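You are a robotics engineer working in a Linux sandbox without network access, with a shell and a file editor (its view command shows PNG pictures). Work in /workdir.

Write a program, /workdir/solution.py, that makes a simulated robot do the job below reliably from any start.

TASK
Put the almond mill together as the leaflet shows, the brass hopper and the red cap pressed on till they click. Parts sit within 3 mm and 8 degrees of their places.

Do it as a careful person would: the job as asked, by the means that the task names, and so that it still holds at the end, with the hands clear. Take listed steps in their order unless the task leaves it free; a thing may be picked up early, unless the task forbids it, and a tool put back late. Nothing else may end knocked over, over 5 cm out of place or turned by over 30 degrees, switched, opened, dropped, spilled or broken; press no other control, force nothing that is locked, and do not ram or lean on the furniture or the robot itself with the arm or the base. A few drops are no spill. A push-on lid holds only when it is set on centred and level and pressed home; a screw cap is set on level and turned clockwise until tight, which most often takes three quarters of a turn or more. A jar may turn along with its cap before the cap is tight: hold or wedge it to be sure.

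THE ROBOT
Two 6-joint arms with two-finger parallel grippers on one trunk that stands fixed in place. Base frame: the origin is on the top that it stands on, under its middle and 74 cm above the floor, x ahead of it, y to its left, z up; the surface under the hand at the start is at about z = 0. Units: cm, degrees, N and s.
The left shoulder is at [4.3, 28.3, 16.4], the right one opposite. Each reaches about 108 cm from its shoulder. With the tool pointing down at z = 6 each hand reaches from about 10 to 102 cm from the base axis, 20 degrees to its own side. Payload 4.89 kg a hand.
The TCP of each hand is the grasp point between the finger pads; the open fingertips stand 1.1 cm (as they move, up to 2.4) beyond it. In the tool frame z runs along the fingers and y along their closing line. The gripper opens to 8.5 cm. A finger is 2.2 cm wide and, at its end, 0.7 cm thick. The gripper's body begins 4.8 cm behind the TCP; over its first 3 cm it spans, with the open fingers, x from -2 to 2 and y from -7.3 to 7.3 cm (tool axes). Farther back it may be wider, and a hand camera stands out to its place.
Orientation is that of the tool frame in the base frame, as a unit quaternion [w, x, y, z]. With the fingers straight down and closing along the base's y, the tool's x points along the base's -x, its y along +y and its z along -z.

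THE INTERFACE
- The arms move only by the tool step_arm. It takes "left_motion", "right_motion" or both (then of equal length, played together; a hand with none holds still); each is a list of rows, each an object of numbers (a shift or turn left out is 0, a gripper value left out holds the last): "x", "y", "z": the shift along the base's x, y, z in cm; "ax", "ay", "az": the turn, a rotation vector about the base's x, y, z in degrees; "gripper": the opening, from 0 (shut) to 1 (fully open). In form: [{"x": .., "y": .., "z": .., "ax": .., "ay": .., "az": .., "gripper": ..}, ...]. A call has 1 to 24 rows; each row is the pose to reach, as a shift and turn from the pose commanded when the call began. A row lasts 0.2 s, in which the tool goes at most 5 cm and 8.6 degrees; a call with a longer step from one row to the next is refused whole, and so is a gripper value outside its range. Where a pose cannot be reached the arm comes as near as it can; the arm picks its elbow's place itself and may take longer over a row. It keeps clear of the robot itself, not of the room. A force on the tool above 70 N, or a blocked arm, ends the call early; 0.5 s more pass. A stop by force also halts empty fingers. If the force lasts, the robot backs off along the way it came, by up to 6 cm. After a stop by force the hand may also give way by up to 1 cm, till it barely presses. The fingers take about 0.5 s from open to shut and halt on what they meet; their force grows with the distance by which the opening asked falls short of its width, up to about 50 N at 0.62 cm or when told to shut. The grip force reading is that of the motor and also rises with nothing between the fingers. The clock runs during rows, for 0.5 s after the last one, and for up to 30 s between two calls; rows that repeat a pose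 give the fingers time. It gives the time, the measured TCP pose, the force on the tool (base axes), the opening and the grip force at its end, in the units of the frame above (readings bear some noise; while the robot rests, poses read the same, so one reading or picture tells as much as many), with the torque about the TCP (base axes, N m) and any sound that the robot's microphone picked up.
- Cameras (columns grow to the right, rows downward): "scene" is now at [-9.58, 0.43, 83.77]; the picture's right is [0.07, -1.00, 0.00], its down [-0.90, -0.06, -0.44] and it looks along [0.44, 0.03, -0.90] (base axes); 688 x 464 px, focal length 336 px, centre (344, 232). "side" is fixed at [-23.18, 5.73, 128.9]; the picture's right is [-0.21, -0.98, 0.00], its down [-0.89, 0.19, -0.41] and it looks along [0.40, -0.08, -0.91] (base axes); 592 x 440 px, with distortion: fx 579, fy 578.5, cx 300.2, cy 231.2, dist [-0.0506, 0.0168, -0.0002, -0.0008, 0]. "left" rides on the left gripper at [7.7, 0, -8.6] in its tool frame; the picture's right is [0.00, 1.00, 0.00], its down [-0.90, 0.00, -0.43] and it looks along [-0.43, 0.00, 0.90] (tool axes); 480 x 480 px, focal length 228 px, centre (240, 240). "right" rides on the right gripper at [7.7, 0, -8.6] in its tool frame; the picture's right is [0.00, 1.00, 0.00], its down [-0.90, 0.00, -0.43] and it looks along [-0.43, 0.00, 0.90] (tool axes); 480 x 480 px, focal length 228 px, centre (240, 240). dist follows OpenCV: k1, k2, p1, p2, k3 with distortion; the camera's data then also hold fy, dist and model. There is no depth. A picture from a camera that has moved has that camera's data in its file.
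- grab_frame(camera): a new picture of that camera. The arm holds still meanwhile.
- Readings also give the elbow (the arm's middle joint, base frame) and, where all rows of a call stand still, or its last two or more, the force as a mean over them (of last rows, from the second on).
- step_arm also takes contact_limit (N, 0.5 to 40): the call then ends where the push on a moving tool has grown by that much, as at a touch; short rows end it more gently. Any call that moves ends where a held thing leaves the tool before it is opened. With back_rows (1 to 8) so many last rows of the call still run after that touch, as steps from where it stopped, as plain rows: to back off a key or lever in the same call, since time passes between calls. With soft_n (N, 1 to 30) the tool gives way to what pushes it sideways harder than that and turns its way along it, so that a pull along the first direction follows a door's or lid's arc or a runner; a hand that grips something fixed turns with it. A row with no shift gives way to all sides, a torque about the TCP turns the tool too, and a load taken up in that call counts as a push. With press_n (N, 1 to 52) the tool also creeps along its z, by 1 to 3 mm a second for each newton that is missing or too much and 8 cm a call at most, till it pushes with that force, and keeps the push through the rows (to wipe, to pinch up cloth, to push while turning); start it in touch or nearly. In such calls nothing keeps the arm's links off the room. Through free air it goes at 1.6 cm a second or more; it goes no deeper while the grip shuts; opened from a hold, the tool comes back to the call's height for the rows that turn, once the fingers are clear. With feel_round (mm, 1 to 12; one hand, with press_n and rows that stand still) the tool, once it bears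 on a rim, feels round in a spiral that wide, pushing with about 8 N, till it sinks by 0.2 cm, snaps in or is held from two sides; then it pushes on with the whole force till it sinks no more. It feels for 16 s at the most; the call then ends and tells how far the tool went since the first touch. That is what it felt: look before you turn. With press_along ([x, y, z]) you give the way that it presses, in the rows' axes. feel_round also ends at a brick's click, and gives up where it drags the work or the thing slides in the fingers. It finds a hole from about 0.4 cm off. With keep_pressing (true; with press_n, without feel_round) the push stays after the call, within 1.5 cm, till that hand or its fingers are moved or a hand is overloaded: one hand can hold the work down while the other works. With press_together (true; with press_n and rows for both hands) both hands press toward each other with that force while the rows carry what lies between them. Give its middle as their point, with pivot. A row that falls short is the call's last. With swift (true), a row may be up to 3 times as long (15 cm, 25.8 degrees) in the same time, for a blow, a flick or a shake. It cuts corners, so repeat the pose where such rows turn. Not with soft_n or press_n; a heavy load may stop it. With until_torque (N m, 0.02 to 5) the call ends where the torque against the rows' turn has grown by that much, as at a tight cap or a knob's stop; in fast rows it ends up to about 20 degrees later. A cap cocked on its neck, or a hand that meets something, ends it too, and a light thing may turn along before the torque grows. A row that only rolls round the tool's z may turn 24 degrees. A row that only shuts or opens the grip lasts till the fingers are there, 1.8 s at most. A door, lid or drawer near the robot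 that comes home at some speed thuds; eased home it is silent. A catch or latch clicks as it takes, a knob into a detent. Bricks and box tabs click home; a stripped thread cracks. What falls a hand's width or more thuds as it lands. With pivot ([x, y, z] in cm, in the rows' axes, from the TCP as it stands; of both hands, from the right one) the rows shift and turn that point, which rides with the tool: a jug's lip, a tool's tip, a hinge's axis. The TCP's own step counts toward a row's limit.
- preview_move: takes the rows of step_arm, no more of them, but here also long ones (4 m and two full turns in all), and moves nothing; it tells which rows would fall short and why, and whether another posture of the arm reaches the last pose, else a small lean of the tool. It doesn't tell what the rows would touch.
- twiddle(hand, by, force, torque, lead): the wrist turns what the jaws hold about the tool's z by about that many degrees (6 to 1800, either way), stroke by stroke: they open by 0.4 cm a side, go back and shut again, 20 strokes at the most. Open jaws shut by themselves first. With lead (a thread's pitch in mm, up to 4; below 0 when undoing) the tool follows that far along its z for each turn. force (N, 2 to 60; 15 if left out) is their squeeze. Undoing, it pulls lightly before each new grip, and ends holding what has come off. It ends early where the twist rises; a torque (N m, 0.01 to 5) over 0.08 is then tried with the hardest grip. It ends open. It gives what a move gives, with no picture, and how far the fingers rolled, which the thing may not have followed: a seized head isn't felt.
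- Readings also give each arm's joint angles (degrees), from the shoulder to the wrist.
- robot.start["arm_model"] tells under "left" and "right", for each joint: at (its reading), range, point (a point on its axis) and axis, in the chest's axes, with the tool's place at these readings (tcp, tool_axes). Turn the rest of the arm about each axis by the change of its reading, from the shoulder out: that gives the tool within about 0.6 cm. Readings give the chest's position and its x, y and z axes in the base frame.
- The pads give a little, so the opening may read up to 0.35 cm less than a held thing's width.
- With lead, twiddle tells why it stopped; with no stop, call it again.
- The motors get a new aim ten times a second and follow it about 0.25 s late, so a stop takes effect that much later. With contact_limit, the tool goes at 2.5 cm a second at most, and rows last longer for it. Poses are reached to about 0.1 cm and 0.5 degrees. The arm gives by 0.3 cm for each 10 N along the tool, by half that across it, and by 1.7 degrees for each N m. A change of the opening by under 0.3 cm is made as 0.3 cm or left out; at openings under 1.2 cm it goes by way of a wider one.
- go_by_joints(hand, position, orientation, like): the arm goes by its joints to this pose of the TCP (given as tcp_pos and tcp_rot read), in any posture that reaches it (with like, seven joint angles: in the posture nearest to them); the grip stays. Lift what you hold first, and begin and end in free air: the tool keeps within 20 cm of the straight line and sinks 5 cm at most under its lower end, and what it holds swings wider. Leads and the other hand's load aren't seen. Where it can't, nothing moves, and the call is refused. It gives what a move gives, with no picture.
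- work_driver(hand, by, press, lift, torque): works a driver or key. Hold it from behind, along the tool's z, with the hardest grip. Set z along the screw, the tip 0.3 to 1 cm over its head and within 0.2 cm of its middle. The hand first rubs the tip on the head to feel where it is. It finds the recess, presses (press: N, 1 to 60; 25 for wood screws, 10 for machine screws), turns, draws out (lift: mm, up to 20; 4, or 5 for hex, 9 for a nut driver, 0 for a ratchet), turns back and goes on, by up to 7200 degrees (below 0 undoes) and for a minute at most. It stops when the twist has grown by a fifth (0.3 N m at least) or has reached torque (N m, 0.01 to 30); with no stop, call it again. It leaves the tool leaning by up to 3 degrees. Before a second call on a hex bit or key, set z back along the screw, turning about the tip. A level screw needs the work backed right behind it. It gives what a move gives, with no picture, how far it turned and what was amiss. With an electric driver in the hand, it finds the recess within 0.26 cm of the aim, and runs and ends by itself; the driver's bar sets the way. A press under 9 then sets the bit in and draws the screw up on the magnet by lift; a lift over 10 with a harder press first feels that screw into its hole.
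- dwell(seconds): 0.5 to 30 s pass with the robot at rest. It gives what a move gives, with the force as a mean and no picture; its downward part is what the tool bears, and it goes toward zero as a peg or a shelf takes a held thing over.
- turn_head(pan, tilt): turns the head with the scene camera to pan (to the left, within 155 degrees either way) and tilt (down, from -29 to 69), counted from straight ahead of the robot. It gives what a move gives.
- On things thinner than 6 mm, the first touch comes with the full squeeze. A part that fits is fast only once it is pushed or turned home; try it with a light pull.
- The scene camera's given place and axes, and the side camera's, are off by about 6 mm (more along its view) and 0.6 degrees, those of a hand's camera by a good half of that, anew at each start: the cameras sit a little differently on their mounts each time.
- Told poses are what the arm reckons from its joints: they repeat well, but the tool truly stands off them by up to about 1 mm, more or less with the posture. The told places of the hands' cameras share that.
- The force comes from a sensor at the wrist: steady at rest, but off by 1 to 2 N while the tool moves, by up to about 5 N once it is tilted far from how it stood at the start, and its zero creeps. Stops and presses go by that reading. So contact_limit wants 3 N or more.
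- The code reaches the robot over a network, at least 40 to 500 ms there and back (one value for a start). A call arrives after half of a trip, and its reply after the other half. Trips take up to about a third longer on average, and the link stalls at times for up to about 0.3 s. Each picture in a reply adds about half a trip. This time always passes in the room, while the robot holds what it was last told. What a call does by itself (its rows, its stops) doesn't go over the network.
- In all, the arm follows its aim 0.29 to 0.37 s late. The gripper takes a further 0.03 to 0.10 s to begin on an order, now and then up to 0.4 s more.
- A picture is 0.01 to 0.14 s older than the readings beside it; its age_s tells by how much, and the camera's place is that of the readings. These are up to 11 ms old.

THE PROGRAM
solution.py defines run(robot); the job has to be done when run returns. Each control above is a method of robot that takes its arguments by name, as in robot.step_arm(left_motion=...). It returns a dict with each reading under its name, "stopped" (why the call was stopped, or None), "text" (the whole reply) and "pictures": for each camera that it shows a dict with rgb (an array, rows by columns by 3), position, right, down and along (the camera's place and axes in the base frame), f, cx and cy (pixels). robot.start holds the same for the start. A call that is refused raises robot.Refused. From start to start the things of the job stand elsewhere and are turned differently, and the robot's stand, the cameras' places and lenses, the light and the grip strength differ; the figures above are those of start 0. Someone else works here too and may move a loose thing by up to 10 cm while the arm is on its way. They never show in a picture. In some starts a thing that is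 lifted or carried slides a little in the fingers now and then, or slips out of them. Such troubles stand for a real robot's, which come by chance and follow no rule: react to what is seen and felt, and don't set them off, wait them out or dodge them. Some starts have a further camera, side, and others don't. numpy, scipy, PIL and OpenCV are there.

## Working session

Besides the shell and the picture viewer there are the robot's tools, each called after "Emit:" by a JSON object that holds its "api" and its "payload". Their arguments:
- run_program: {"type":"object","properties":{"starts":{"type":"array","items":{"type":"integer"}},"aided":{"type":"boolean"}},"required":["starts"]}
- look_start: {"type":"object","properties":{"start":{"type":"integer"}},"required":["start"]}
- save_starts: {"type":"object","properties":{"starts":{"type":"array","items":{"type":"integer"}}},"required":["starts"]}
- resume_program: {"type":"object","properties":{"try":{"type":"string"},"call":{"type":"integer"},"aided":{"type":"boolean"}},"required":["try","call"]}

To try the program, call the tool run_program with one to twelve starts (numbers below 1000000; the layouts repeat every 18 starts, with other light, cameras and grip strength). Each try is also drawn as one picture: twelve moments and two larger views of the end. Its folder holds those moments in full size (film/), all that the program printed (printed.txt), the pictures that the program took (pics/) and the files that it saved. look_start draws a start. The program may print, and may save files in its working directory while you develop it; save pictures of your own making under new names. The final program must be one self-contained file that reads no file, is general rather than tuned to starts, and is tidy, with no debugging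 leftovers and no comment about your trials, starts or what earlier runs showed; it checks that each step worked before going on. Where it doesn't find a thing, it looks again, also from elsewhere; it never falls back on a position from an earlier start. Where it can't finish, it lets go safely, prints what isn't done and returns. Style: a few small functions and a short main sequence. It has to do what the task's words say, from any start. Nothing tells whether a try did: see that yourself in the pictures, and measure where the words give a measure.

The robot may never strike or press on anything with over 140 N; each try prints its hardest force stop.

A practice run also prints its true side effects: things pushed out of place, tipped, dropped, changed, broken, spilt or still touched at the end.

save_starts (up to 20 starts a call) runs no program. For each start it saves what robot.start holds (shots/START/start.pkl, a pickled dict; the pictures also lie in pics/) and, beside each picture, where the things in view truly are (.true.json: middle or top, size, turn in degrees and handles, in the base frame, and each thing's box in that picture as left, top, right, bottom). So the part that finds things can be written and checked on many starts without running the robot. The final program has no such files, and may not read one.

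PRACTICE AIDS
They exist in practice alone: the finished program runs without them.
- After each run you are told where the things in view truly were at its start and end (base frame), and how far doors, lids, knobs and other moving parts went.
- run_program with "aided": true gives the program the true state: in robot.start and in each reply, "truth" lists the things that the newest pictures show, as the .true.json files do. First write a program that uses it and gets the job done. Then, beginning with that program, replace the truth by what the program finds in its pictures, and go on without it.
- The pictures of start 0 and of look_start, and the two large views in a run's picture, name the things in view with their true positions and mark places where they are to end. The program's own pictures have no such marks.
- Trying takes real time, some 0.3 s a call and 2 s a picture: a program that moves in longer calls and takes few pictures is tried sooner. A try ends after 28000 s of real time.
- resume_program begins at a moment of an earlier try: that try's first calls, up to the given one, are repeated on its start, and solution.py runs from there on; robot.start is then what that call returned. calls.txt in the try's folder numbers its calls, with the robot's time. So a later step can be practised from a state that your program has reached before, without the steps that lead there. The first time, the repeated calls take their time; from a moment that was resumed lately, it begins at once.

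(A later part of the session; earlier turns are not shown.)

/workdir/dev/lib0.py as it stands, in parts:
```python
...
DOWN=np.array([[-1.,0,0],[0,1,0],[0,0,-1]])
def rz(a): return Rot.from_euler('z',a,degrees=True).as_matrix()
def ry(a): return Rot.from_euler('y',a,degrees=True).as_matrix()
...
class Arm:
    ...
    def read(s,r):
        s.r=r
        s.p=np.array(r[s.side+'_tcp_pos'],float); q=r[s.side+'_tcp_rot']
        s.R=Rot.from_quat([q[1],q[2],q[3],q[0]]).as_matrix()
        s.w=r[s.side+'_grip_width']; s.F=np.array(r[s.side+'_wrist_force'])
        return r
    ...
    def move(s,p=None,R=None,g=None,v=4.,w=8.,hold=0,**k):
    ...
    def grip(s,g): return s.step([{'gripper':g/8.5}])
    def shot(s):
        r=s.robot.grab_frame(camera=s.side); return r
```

Emit:
{"api": "run_program", "payload": {"starts": [0], "aided": true}}

```text
start 0: the program ran to its end; ended at 97 s after 71 calls; force stops 0; side effects: none; picture: runs/002_start0/film.png
truly, at the start (base frame, cm): mill foot middle [26.8, 6.3, 1.4], turned -173.0 degrees; catch cup middle [29.0, 24.7, 3.8], turned 66.0 degrees; burr housing middle [19.1, 19.9, 2.2], turned -30.0 degrees; ring burr middle [42.4, 27.7, 2.1], turned 43.0 degrees; burr spindle middle [37.3, 24.8, 6.6], turned -87.0 degrees; hopper lid middle [26.2, -9.9, 2.0], turned -169.0 degrees; mill crank middle [21.0, -28.4, 2.4], turned 159.0 degrees; wooden grip middle [25.7, -18.8, 2.8], turned 175.0 degrees; hopper middle [39.4, -9.3, 4.1], turned 144.0 degrees; spindle cap middle [22.1, -22.7, 1.8], turned -98.0 degrees; mill leaflet middle [57.6, 5.3, 13.3], turned -89.0 degrees; mill parts board middle [31.0, 30.0, 1.2], turned -87.0 degrees; crank board middle [31.6, -18.7, 1.0], turned -89.0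 degrees
truly, at the end (base frame, cm): mill foot middle [26.8, 6.3, 1.4], turned -173.0 degrees; catch cup middle [29.0, 24.7, 3.8], turned 66.0 degrees; burr housing middle [19.1, 19.9, 2.2], turned -30.0 degrees; ring burr middle [42.4, 27.7, 2.1], turned 43.0 degrees; burr spindle middle [37.3, 24.8, 6.6], turned -87.0 degrees; hopper lid middle [26.2, -9.9, 2.0], turned -169.0 degrees; mill crank middle [21.0, -28.4, 2.4], turned 159.0 degrees; wooden grip middle [25.7, -18.8, 2.8], turned 175.0 degrees; hopper middle [39.4, -9.3, 4.1], turned 144.0 degrees; spindle cap middle [22.1, -22.7, 1.8], turned -98.0 degrees; mill parts board middle [31.0, 30.0, 1.2], turned -87.0 degrees; napkin middle [33.6, -48.8, 3.2], its own corners [[34.8, -41.5, 0.0], [39.9, -49.2, 0.4], [32.7, -56.8, 0.1], [29.3, -49.5, 3.5]], 19% lying open; crank board middle [31.6, -18.7, 1.0], turned -89.0 degrees; mill leaflet middle [57.6, 5.3, 13.3], turned -89.0 degrees
oot_top_z': [1.0, 3.2]}, {'name': 'burr spindle', 'centre': [37.3, 24.8, 6.6], 'size': [2.4, 2.4, 10.8], 'yaw': -87.0, 'tilt': 0, 'foot_top_z': [1.2, 12.0]}, {'name': 'hopper lid', 'centre': [26.2, -9.9, 2.0], 'size': [5.7, 5.7, 2.0], 'yaw': -169.0, 'tilt': 0, 'foot_top_z': [1.0, 3.0]}, {'name': 'mill crank', 'centre': [21.0, -28.4, 2.4], 'size': [9.1, 2.0, 3.6], 'yaw': 159.0, 'tilt': 10, 'foot_top_z': [-0.2, 5.0]}, {'name': 'wooden grip', 'centre': [25.7, -18.8, 2.8], 'size': [2.6, 2.6, 3.6], 'yaw': 175.0, 'tilt': 0, 'foot_top_z': [1.0, 4.6]}, {'name': 'hopper', 'centre': [39.4, -9.3, 4.1], 'size': [5.7, 5.7, 6.2], 'yaw': 144.0, 'tilt': 0, 'foot_top_z': [1.0, 7.2]}, {'name': 'spindle cap', 'centre': [22.1, -22.7, 1.8], 'size': [1.8, 1.8, 1.5], 'yaw': -98.0, 'tilt': 0, 'foot_top_z': [1.0, 2.5]}, {'name': 'mill leaflet',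 'centre': [57.6, 5.3, 13.3], 'size': [42.0, 19.3, 26.5], 'yaw': -89.0, 'tilt': 0, 'foot_top_z': [0.0, 26.5]}, {'name': 'mill parts board', 'centre': [31.0, 30.0, 1.2], 'size': [23.0, 24.0, 2.4], 'yaw': -87.0, 'tilt': 0, 'foot_top_z': [0.0, 2.4]}, {'name': 'crank board', 'centre': [31.6, -18.7, 1.0], 'size': [23.0, 24.0, 1.9], 'yaw': -89.0, 'tilt': 0, 'foot_top_z': [0.0, 1.9]}]
clock: 2.4
left_tcp_pos: [51.24, 22.83, 28.66]
left_tcp_rot: [0.0, 0.0, 1.0, 0.0]
left_wrist_force: [-0.2, 0.0, -0.1]
left_torque: [-0.01, -0.03, 0.01]
left_grip_width: 8.51
left_grip_force: 0.0
left_joint angles: [7.1, -2.0, 0.0, 100.8, 98.8, 90.0, 7.1]
left_elbow: [4.5, 41.5, 58.9]
right_tcp_pos: [34.94, -34.93, 29.98]
right_tcp_rot: [0.003, 0.0, 1.0, 0.002]
right_wrist_force: [0.3, 0.4, -0.2]
right_torque: [-0.07, 0.04, -0.01]
right_grip_width: 8.51
right_grip_force: 0.0
right_joint angles: [-13.2, -32.2, 0.0, 119.6, 87.6, 89.8, -13.2]
right_elbow: [-15.91, -36.11, 52.3]
right joints allow a turn about the tool's z of: [180.0, -160.0]
chest position: [-0.01, 0.0, 16.39]
chest axes: [[1.0, -0.0001, 0.0], [0.0001, 1.0, 0.0], [0.0, 0.0, 1.0]]
head pan, tilt: [3.8, 64.1]
['stopped', 'text', 'clock', 'left_tcp_pos', 'left_tcp_rot', 'left_wrist_force', 'left_torque', 'left_grip_width', 'left_grip_force', 'left_joint angles', 'left_elbow', 'right_tcp_pos', 'right_tcp_rot', 'right_wrist_force', 'right_torque', 'right_grip_width', 'right_grip_force', 'right_joint angles', 'right_elbow', "right joints allow a turn about the tool's z of", 'chest position', 'chest axes', 'head pan, tilt', 'truth', 'pictures'] []
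taken
['stopped', 'text', 'taken', 'truth', 'pictures'] ['left']
```

```bash
cd /workdir; ls runs/002_start0 runs/002_start0/pics; head -20 runs/002_start0/calls.txt | cut -c1-200; cat > dev/mont.py <<'E'
import sys,glob
from PIL import Image, ImageDraw
def mont(files,out,cols=3,scale=1,crop=None):
    ims=[Image.open(f).convert('RGB') for f in files]
    if crop: ims=[i.crop(crop) for i in ims]
    ims=[i.resize((int(i.width*scale),int(i.height*scale)),Image.BICUBIC) for i in ims]
    w=max(i.width for i in ims);h=max(i.height for i in ims)
    M=Image.new('RGB',(w*cols,h*((len(ims)+cols-1)//cols)))
    for k,i in enumerate(ims):
        ImageDraw.Draw(i).text((2,2),files[k].replace('runs/','').replace('pics/',''),fill=(255,255,0))
        M.paste(i,((k%cols)*w,(k//cols)*h))
    M.save(out)
if __name__=='__main__':
    import argparse
    a=argparse.ArgumentParser();a.add_argument('f',nargs='+');a.add_argument('-o',default='pics/m.png');a.add_argument('-c',type=int,default=3);a.add_argument('-s',type=float,default=1);a.add_argument('-k',default=None)
    a=a.parse_args(); mont(a.f,a.o,a.c,a.s,tuple(map(int,a.k.split(','))) if a.k else None)
E
F=(runs/002_start0/pics/*.png); echo ${#F[@]}
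```

```text
runs/002_start0:
calls.txt
film
film.png
pics
printed.txt
solution.py

runs/002_start0/pics:
000_left.json
000_left.png
000_right.json
000_right.png
000_scene.json
000_scene.png
000_side.json
000_side.png
005_left.json
005_left.png
007_left.json
007_left.png
009_left.json
009_left.png
012_left.json
012_left.png
014_left.json
014_left.png
017_left.json
017_left.png
019_left.json
019_left.png
021_left.json
021_left.png
024_left.json
024_left.png
026_left.json
026_left.png
028_left.json
028_left.png
031_left.json
031_left.png
037_left.json
037_left.png
042_left.json
042_left.png
047_left.json
047_left.png
052_left.json
052_left.png
057_left.json
057_left.png
065_right.json
065_right.png
070_right.json
070_right.png
075_right.json
075_right.png
080_right.json
080_right.png
085_right.json
085_right.png
1 2.4 s step_arm
2 4.0 s step_arm
3 6.3 s step_arm
4 6.7 s grab_frame
5 8.4 s step_arm
6 8.8 s grab_frame
7 10.6 s step_arm
8 10.9 s grab_frame
9 12.8 s step_arm
10 13.1 s grab_frame
11 15.9 s step_arm
12 16.3 s grab_frame
13 18.1 s step_arm
14 18.6 s grab_frame
15 20.4 s step_arm
16 20.8 s grab_frame
17 22.5 s step_arm
18 22.8 s grab_frame
19 25.6 s step_arm
20 26.0 s grab_frame
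26
```

```bash
cd /workdir; F=(runs/002_start0/pics/*.png); python3 dev/mont.py ${F[@]:4:12} -c 4 -s 0.8 -o pics/a.png;  python3 dev/mont.py ${F[@]:16:10} -c 4 -o pics/b.png
```

```text
(no output)
```

View /workdir/pics/a.png

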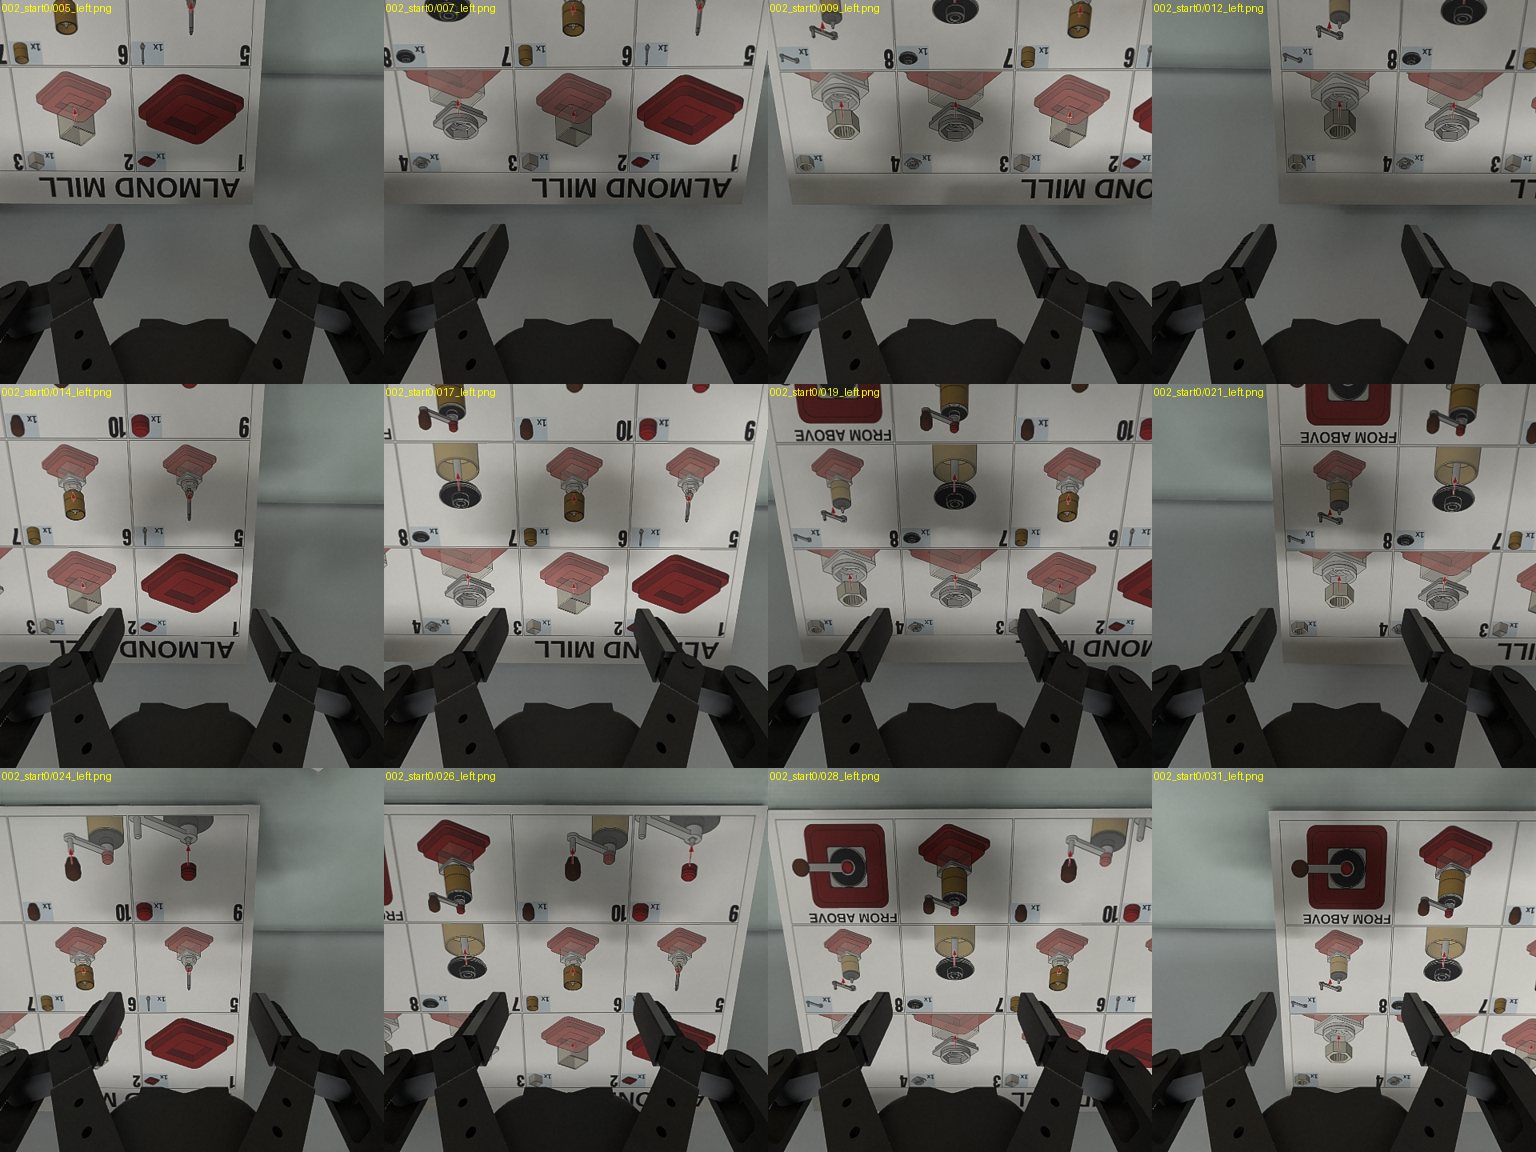

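View /workdir/pics/b.png

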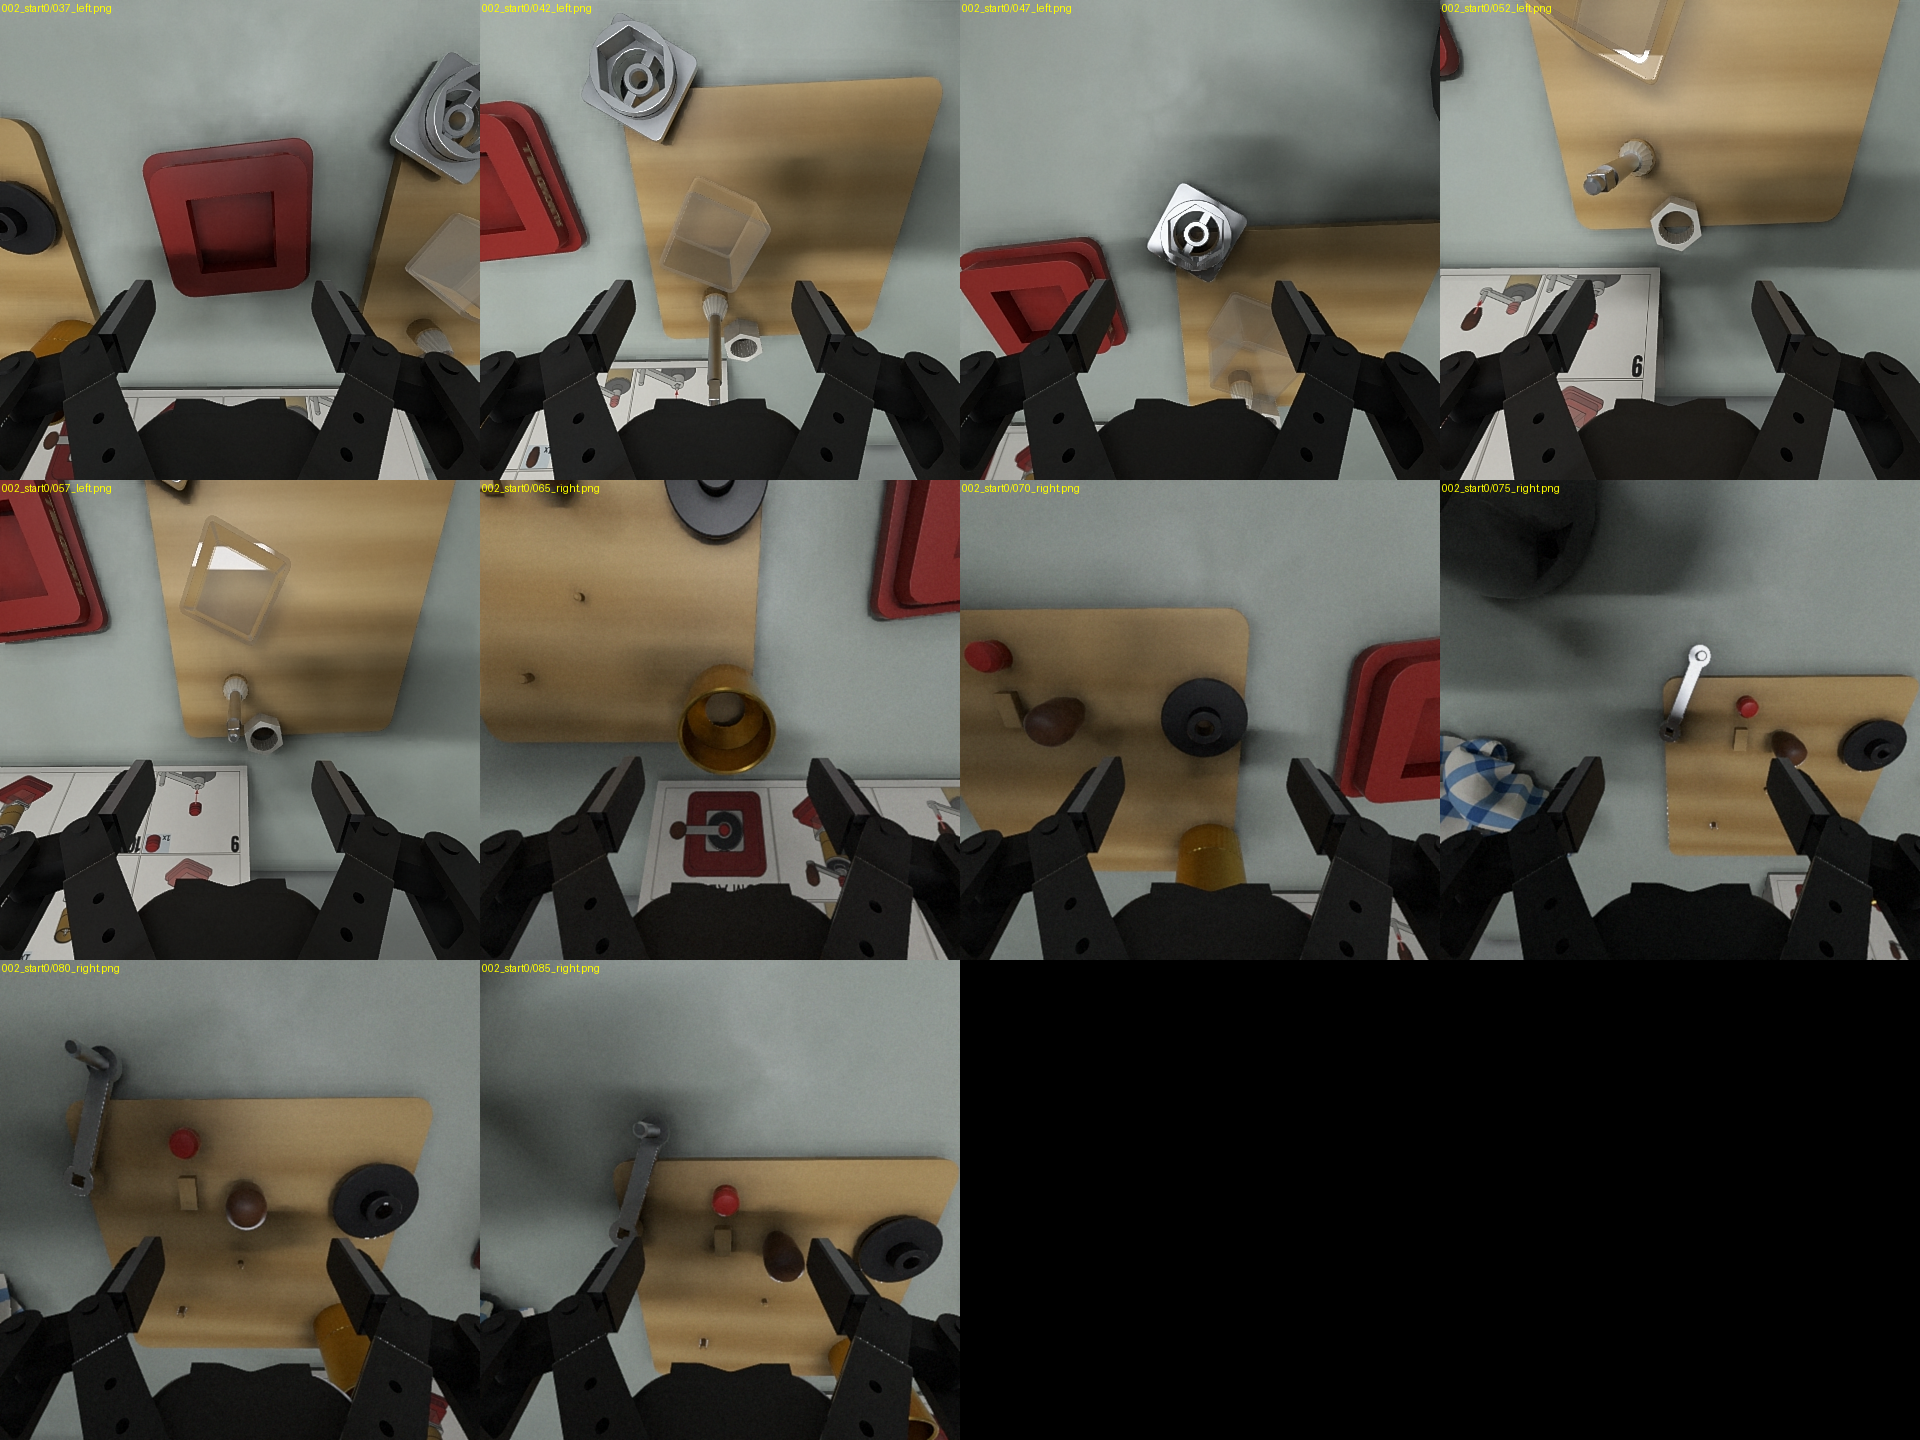

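```bash
cd /workdir; python3 -c "
from PIL import Image, ImageOps
P='runs/002_start0/pics/'
L=[('007',(0,80,480,220)),('009',(0,80,480,220)),('017',(0,70,480,210)),('019',(0,70,480,210)),('026',(0,50,480,195)),('028',(0,55,480,200))]
M=Image.new('RGB',(1440,420*5))
for k,(n,b) in enumerate([L[0],L[1],L[2],L[4],L[5]]):
    M.paste(ImageOps.autocontrast(Image.open(P+n+'_left.png').convert('RGB').crop(b).rotate(180)).resize((1440,420),Image.LANCZOS),(0,420*k))
M.save('pics/a.png')"
```

```text
(no output)
```

View /workdir/pics/a.png

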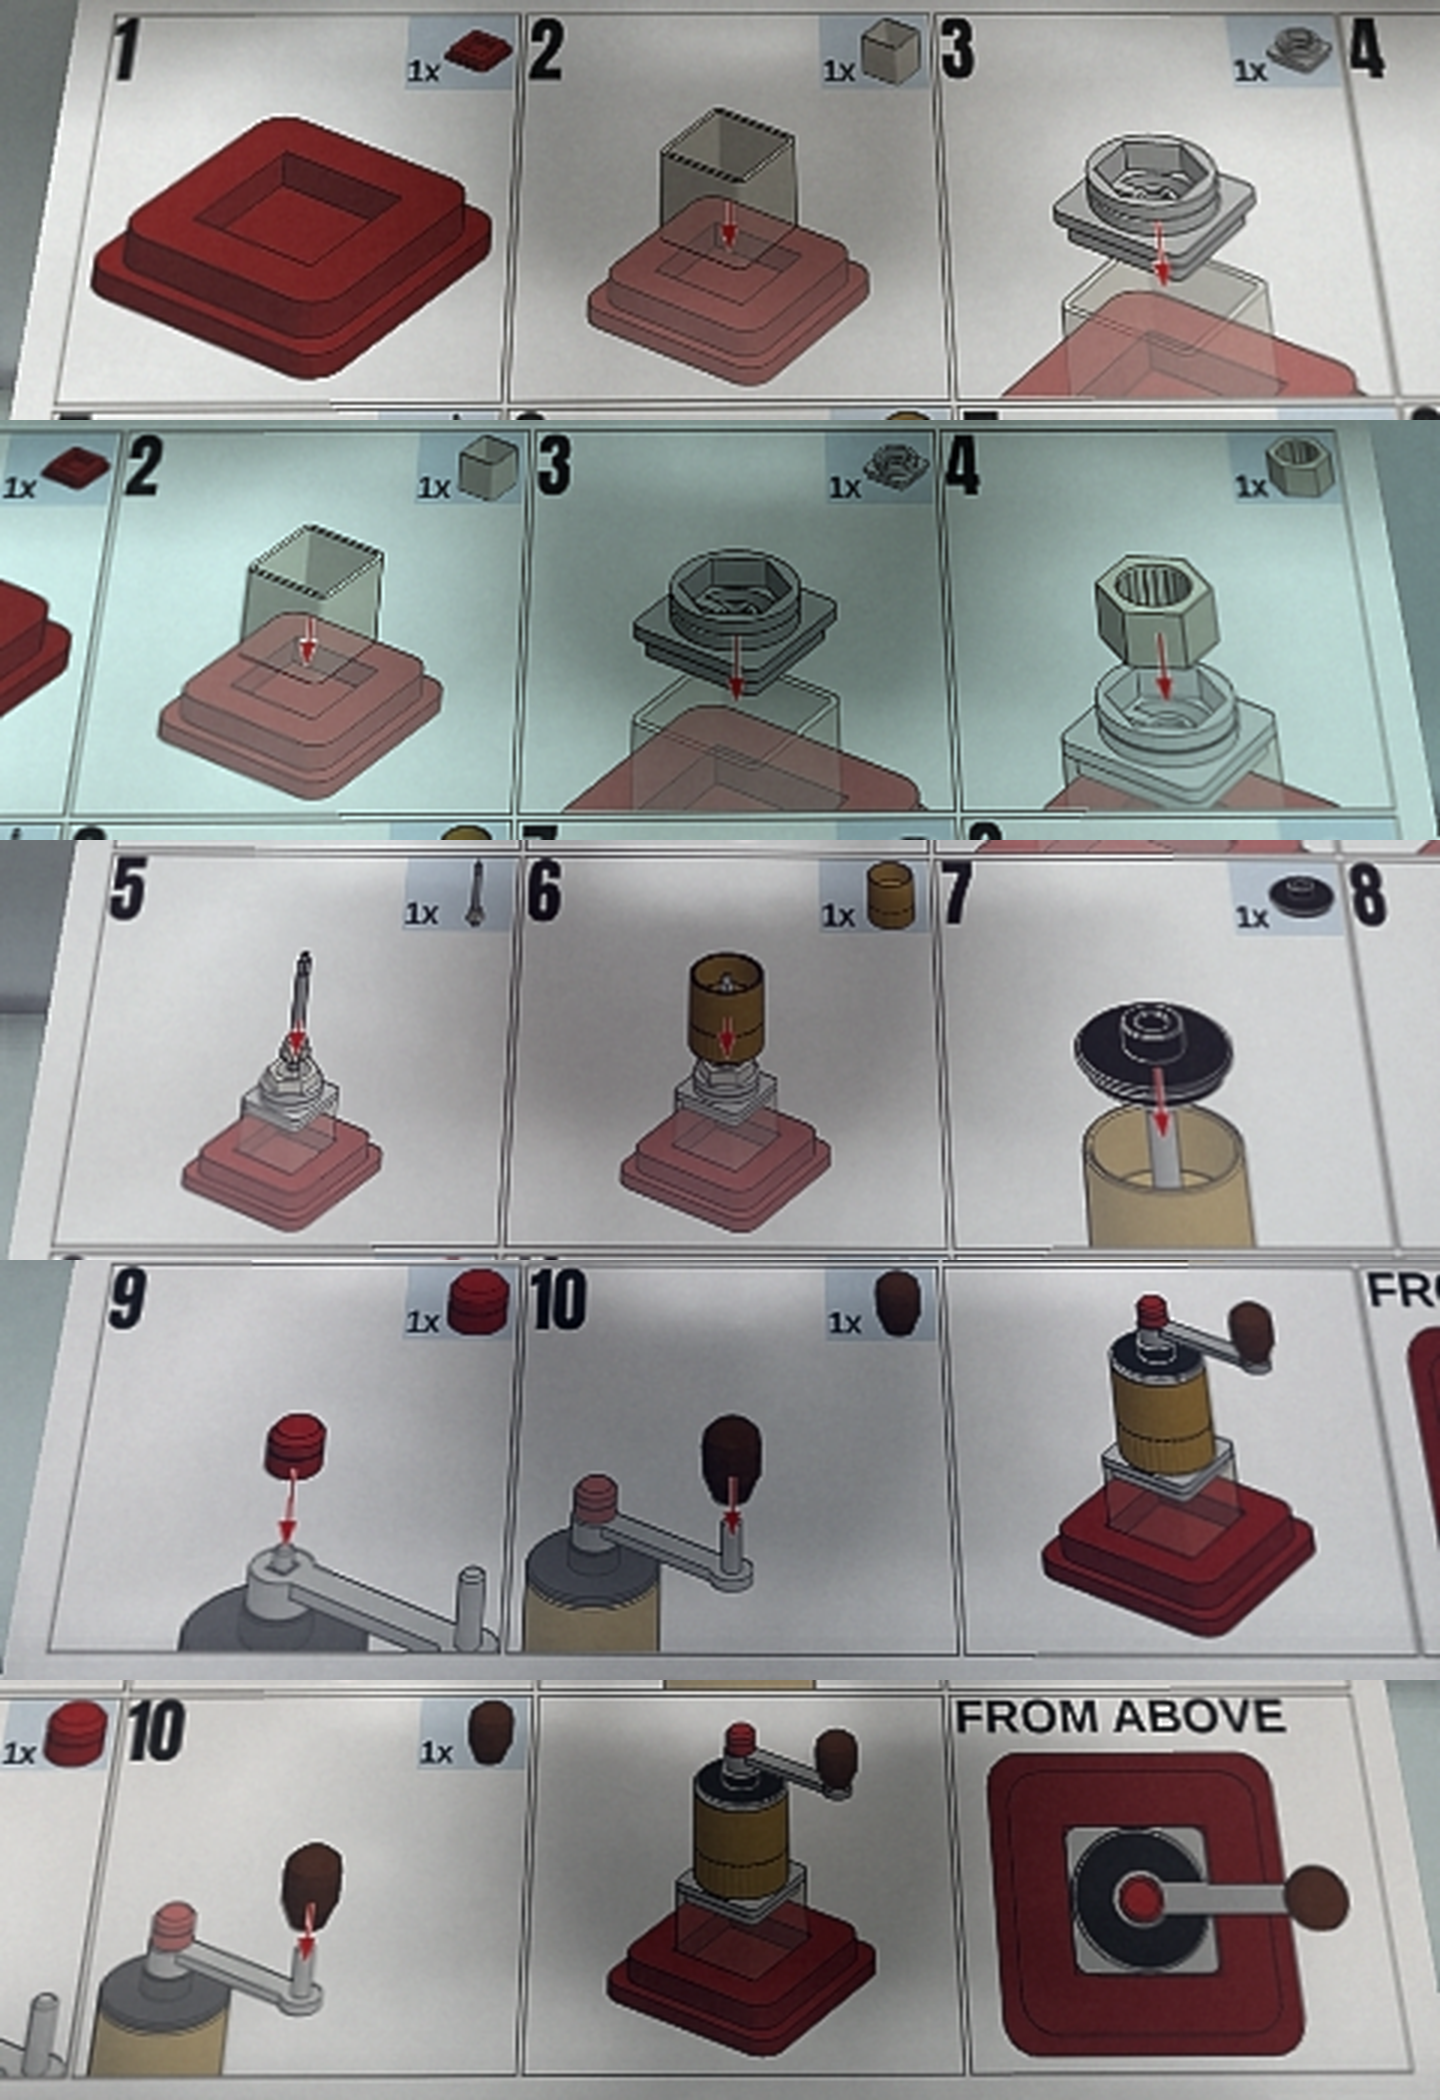

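View /workdir/runs/002_start0/film.png

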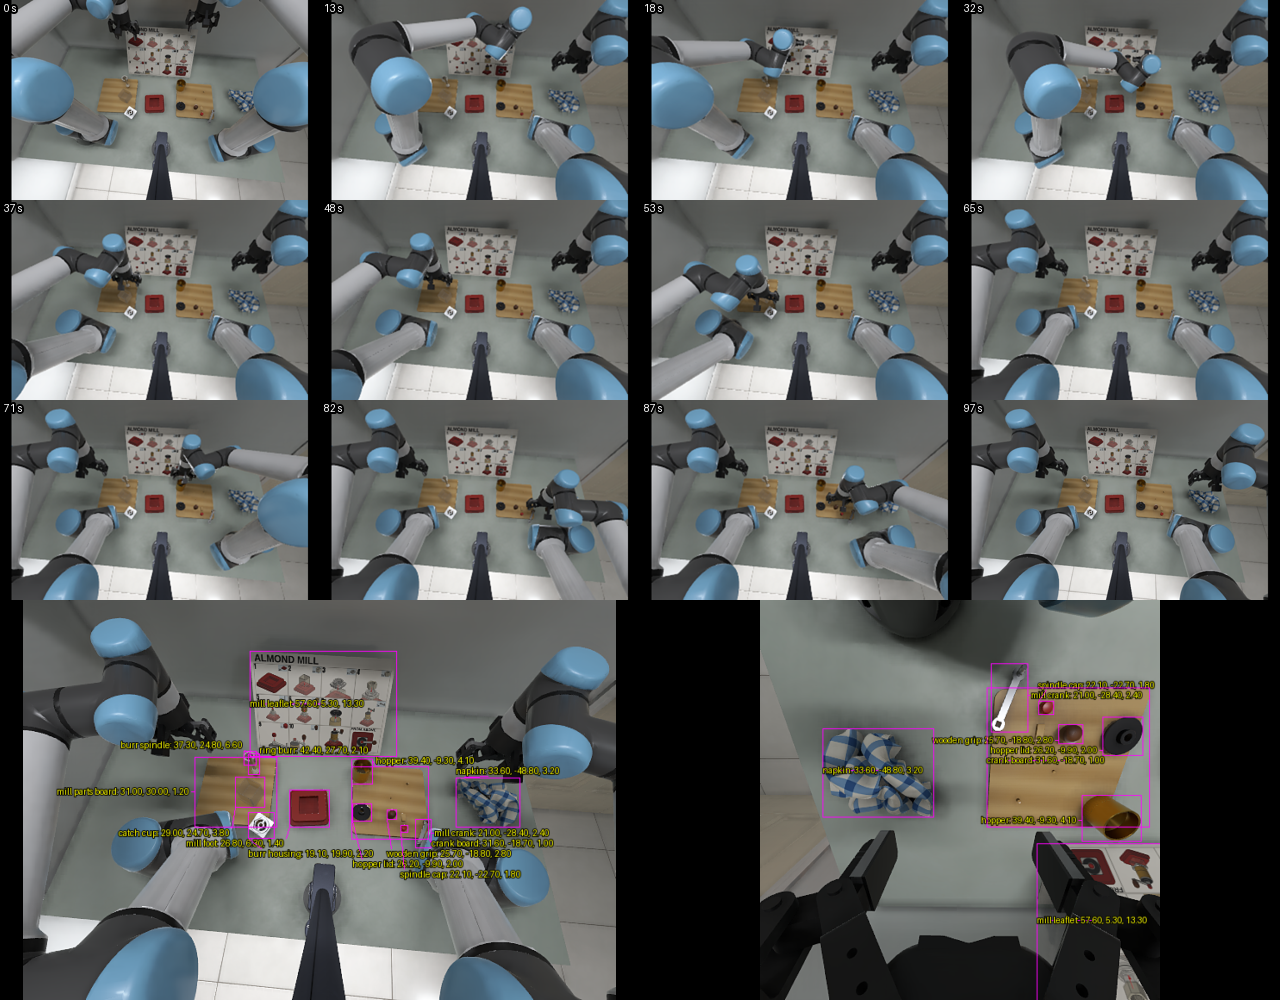

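```bash
cd /workdir; cat >> dev/lib0.py <<'E'
CAM=np.array([7.7,0,-8.6])
def tip(w): return np.sqrt(5.75**2-(w/2-.55)**2)-3.3
def view_pose(target,yaw,tilt,dist,off=10):
    """tool pose whose camera sees target 'off' degrees above picture centre"""
    R=rz(yaw)@ry(-tilt)@DOWN
    a=np.radians(25.5-off); d=R@np.array([-np.sin(a),0,np.cos(a)])
    return np.array(target)-d*dist-R@CAM,R
LOG=[]
def snap(A,tag,other=None):
    r=A.shot(); p=dict(r['pictures'][A.side])
    LOG.append(dict(tag=tag,side=A.side,pic=p,p=A.p.copy(),R=A.R.copy(),w=A.w,truth=r.get('truth'),other=None if other is None else (other.p.copy(),other.R.copy(),other.w)))
    return r
def save(): pickle.dump(LOG,open('log.pkl','wb'))
E
cat dev/lib0.py > solution.py; cat >> solution.py <<'E'
def wrap(a,m): return (a+m/2)%m-m/2
def run(robot):
  try:
    L=Arm(robot,'left'); Rr=Arm(robot,'right')
    T={t['name']:t for t in robot.start['truth']}
    Rr.move([35,-35,30],DOWN); L.move([35,35,30],DOWN)
    print(robot.preview_move(left_motion=[{'x':-30,'y':5,'z':-20},{'x':-20,'y':-10,'z':-25,'ax':90}]))
    print(robot.preview_move(left_motion=[{'x':3,'y':5,'z':-2}]))
    f=np.array(T['mill foot']['centre'])
    for A,O,sg,names in ((L,Rr,1,['burr spindle','catch cup','burr housing','ring burr']),(Rr,L,-1,['hopper','hopper lid','mill crank','wooden grip','spindle cap'])):
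        for yaw,tilt,dist,off in ((0,0,28,20),(0,-15,26,0),(-45,20,28,10),(-90,0,26,20),(-130,0,26,10),(45,0,26,25),(0,25,30,25)):
            A.move(*view_pose(f,yaw*sg,tilt,dist,off),hold=1); snap(A,'cal')
        A.move([35,25*sg,25],DOWN)
        for n in names:
            t=T[n]; p=np.array(t['centre']); top=t['foot_top_z'][1]
            for yaw,tilt in ((0,-15),(-50,10),(50,10)):
                q,R=view_pose([p[0],p[1],top],yaw*sg,tilt,16,10)
                if A is L: q[2]=max(q[2],15 if n!='burr housing' else 6)
                else: q[2]=max(q[2],10 if n=='hopper' else 5)
                A.move([A.p[0],A.p[1],16]); A.move([q[0],q[1],16],R); A.move(q,R,hold=1,contact_limit=6); snap(A,n)
            sym={'catch cup':90,'burr housing':90,'ring burr':60,'burr spindle':90,'mill crank':180}.get(n)
            yaw=wrap(t['yaw']+(30 if n=='ring burr' else 0),sym) if sym else 0
            w,zt={'burr spindle':(.8,9.5),'catch cup':(5.8,4.5),'burr housing':(5.8,1.7),'ring burr':(3.7,2.2),'hopper':(5.7,5.2),'hopper lid':(2,2.2),'mill crank':(1,1.15),'wooden grip':(2.6,2.8),'spindle cap':(1.8,1.6)}[n]
            A.move([A.p[0],A.p[1],17]); A.move([p[0],p[1],17],rz(yaw)@DOWN,g=min(8.5,w+2.5)); g=np.array([p[0],p[1],zt-tip(w)]); Rg=rz(yaw)@DOWN
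            A.move(g+[0,0,3],Rg);A.move(g,Rg,contact_limit=8); snap(A,n+' pre'); r=A.grip(0); print(n,'width',A.w,r[A.side+'_grip_force'],A.p-g,A.F)
            A.move(g+[0,0,18],Rg); snap(A,n+' held'); print(A.w,A.F)
            H=np.array([35,0,28.])
            for tl in (0,45,85):
                R=rz(-70*sg)@ry(-tl)@DOWN
                d=(g[2]-p[2]) if n!='burr spindle' or tl==0 else g[2]-2
                A.move(H-R[:,2]*d,R,hold=1)
                O.move(*view_pose(H,90*sg,55,18,5),hold=1); A.read(O.r); snap(O,n+' shown',A)
            O.move([35,-30*sg,30])
            A.move(g+[0,0,18],Rg); A.move(g+[0,0,2],Rg); A.move(g,Rg,contact_limit=8); A.grip(min(8.5,w+2.5)); A.move([g[0],g[1],17],Rg); A.grip(8.5)
            if n=='hopper': pass
        O.move([35,-35*sg,30],DOWN); A.move([35,35*sg,30],DOWN)
  finally: save()
E
```

```text
(no output)
```

Emit:
{"api": "run_program", "payload": {"starts": [10], "aided": true}}

```text
start 10: the program ran to its end; ended at 533 s after 362 calls; force stops 8, the hardest at 173 N; side effects: none; picture: runs/003_start10/film.png
truly, at the start (base frame, cm): mill foot middle [41.5, 0.2, 1.4], turned -178.0 degrees; catch cup middle [42.7, 31.4, 3.8], turned -152.0 degrees; burr housing middle [26.6, 23.6, 2.3], turned -165.0 degrees; ring burr middle [35.0, 12.9, 2.1], turned -54.0 degrees; burr spindle middle [41.5, 19.2, 6.6], turned -79.0 degrees; hopper lid middle [37.0, -28.2, 2.0], turned -173.0 degrees; mill crank middle [48.7, -27.7, 2.1], turned 167.0 degrees; wooden grip middle [35.7, -14.9, 2.8], turned -92.0 degrees; hopper middle [44.7, -19.0, 4.1], turned 31.0 degrees; spindle cap middle [37.6, -10.5, 1.8], turned 15.0 degrees; mill leaflet middle [61.8, 1.0, 13.3], turned -89.0 degrees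; crank board middle [37.0, -21.5, 1.0], turned -90.0 degrees; mill parts board middle [34.5, 23.4, 1.2], turned -79.0 degrees; napkin middle [38.6, -53.8, 3.2], its own corners [[39.8, -46.5, 0.0], [44.9, -54.2, 0.4], [37.7, -61.8, 0.1], [34.3, -54.5, 3.5]], 19% lying open
truly, at the end (base frame, cm): mill foot middle [41.5, 0.2, 1.4], turned -178.0 degrees; catch cup middle [42.8, 31.1, 3.8], turned -152.0 degrees; burr housing middle [26.6, 23.0, 2.3], turned -165.0 degrees; ring burr middle [35.2, 12.8, 2.1], turned -54.0 degrees; burr spindle middle [41.5, 19.0, 6.6], turned -80.0 degrees; hopper lid middle [37.5, -31.2, 2.0], turned -173.0 degrees; mill crank middle [49.3, -29.8, 2.1], turned 166.0 degrees; wooden grip middle [36.0, -18.6, 2.8], turned -92.0 degrees; hopper middle [45.0, -20.9, 4.1], turned 32.0 degrees; spindle cap middle [37.9, -10.4, 0.9], turned 1.0 degrees; mill parts board middle [34.6, 23.2, 1.2], turned -79.0 degrees; crank board middle [37.3, -22.7, 1.0], turned -90.0 degrees; napkin middle [38.6, -53.8, 3.2], its own corners [[39.8, -46.5, 0.0], [44.9, -54.2, 0.4], [37.7, -61.8, 0.1], [34.3, -54.5, 3.5]], 19% lying open
0.8]
2.16 [ 0.   0.  -0.6]
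STOP stopped in row 5 (right hand): the force on the tool passed its limit at 173 N (the readings are from after the stop); the commanded pose is now the measured one
STOP stopped in row 1 (right hand): the force on the tool changed by as much as was asked; the commanded pose now lies on the row's line, as far along as the tool got
STOP stopped in row 4 (right hand): the force on the tool passed its limit at 129 N (the readings are from after the stop); the commanded pose is now the measured one
STOP stopped in row 1 (right hand): the force on the tool changed by as much as was asked; the commanded pose now lies on the row's line, as far along as the tool got
mill crank width 1.2 46.1 [ 0.06      -0.06       4.7297826] [-0.5  0.2  6.3]
1.2 [ 0.3  0.3 -0.1]
STOP stopped in row 4 (right hand): the force on the tool passed its limit at 158 N (the readings are from after the stop); the commanded pose is now the measured one
STOP stopped in row 1 (right hand): the force on the tool changed by as much as was asked; the commanded pose now lies on the row's line, as far along as the tool got
STOP stopped in row 1 (right hand): the force on the tool changed by as much as was asked; the commanded pose now lies on the row's line, as far along as the tool got
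wooden grip width 2.52 43.7 [0.03       0.03       2.99087713] [ 0.5 -0.9  8.6]
2.52 [-0.4  0.2  0.1]
STOP stopped in row 5 (right hand): the force on the tool passed its limit at 70 N (the readings are from after the stop); the commanded pose is now the measured one
STOP stopped in row 1 (right hand): the force on the tool changed by as much as was asked; the commanded pose now lies on the row's line, as far along as the tool got
STOP stopped in row 3 (right hand): the force on the tool changed by as much as was asked; the commanded pose now lies on the row's line, as far along as the tool got
STOP stopped in row 1 (right hand): the force on the tool changed by as much as was asked; the commanded pose now lies on the row's line, as far along as the tool got
spindle cap width 1.56 45.6 [0.11       0.08       4.25933794] [-0.2  1.6 12.7]
1.53 [-0.4 -0.4  0.2]
STOP stopped in row 5 (right hand): the force on the tool passed its limit at 173 N (the readings are from after the stop); the commanded pose is now the measured one
STOP stopped in row 1 (right hand): the force on the tool changed by as much as was asked; the commanded pose now lies on the row's line, as far along as the tool got
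```

Emit:
{"api": "save_starts", "payload": {"starts": [18,19,36,1000,54321]}}

```text
shots/18: start.pkl, pics/000_scene.true.json, pics/000_right.true.json, pics/000_left.true.json, pics/000_side.true.json
shots/19: start.pkl, pics/000_scene.true.json, pics/000_right.true.json, pics/000_left.true.json, pics/000_side.true.json
shots/36: start.pkl, pics/000_scene.true.json, pics/000_right.true.json, pics/000_left.true.json, pics/000_side.true.json
shots/1000: start.pkl, pics/000_scene.true.json, pics/000_right.true.json, pics/000_left.true.json, pics/000_side.true.json
shots/54321: start.pkl, pics/000_scene.true.json, pics/000_right.true.json, pics/000_left.true.json, pics/000_side.true.json
```

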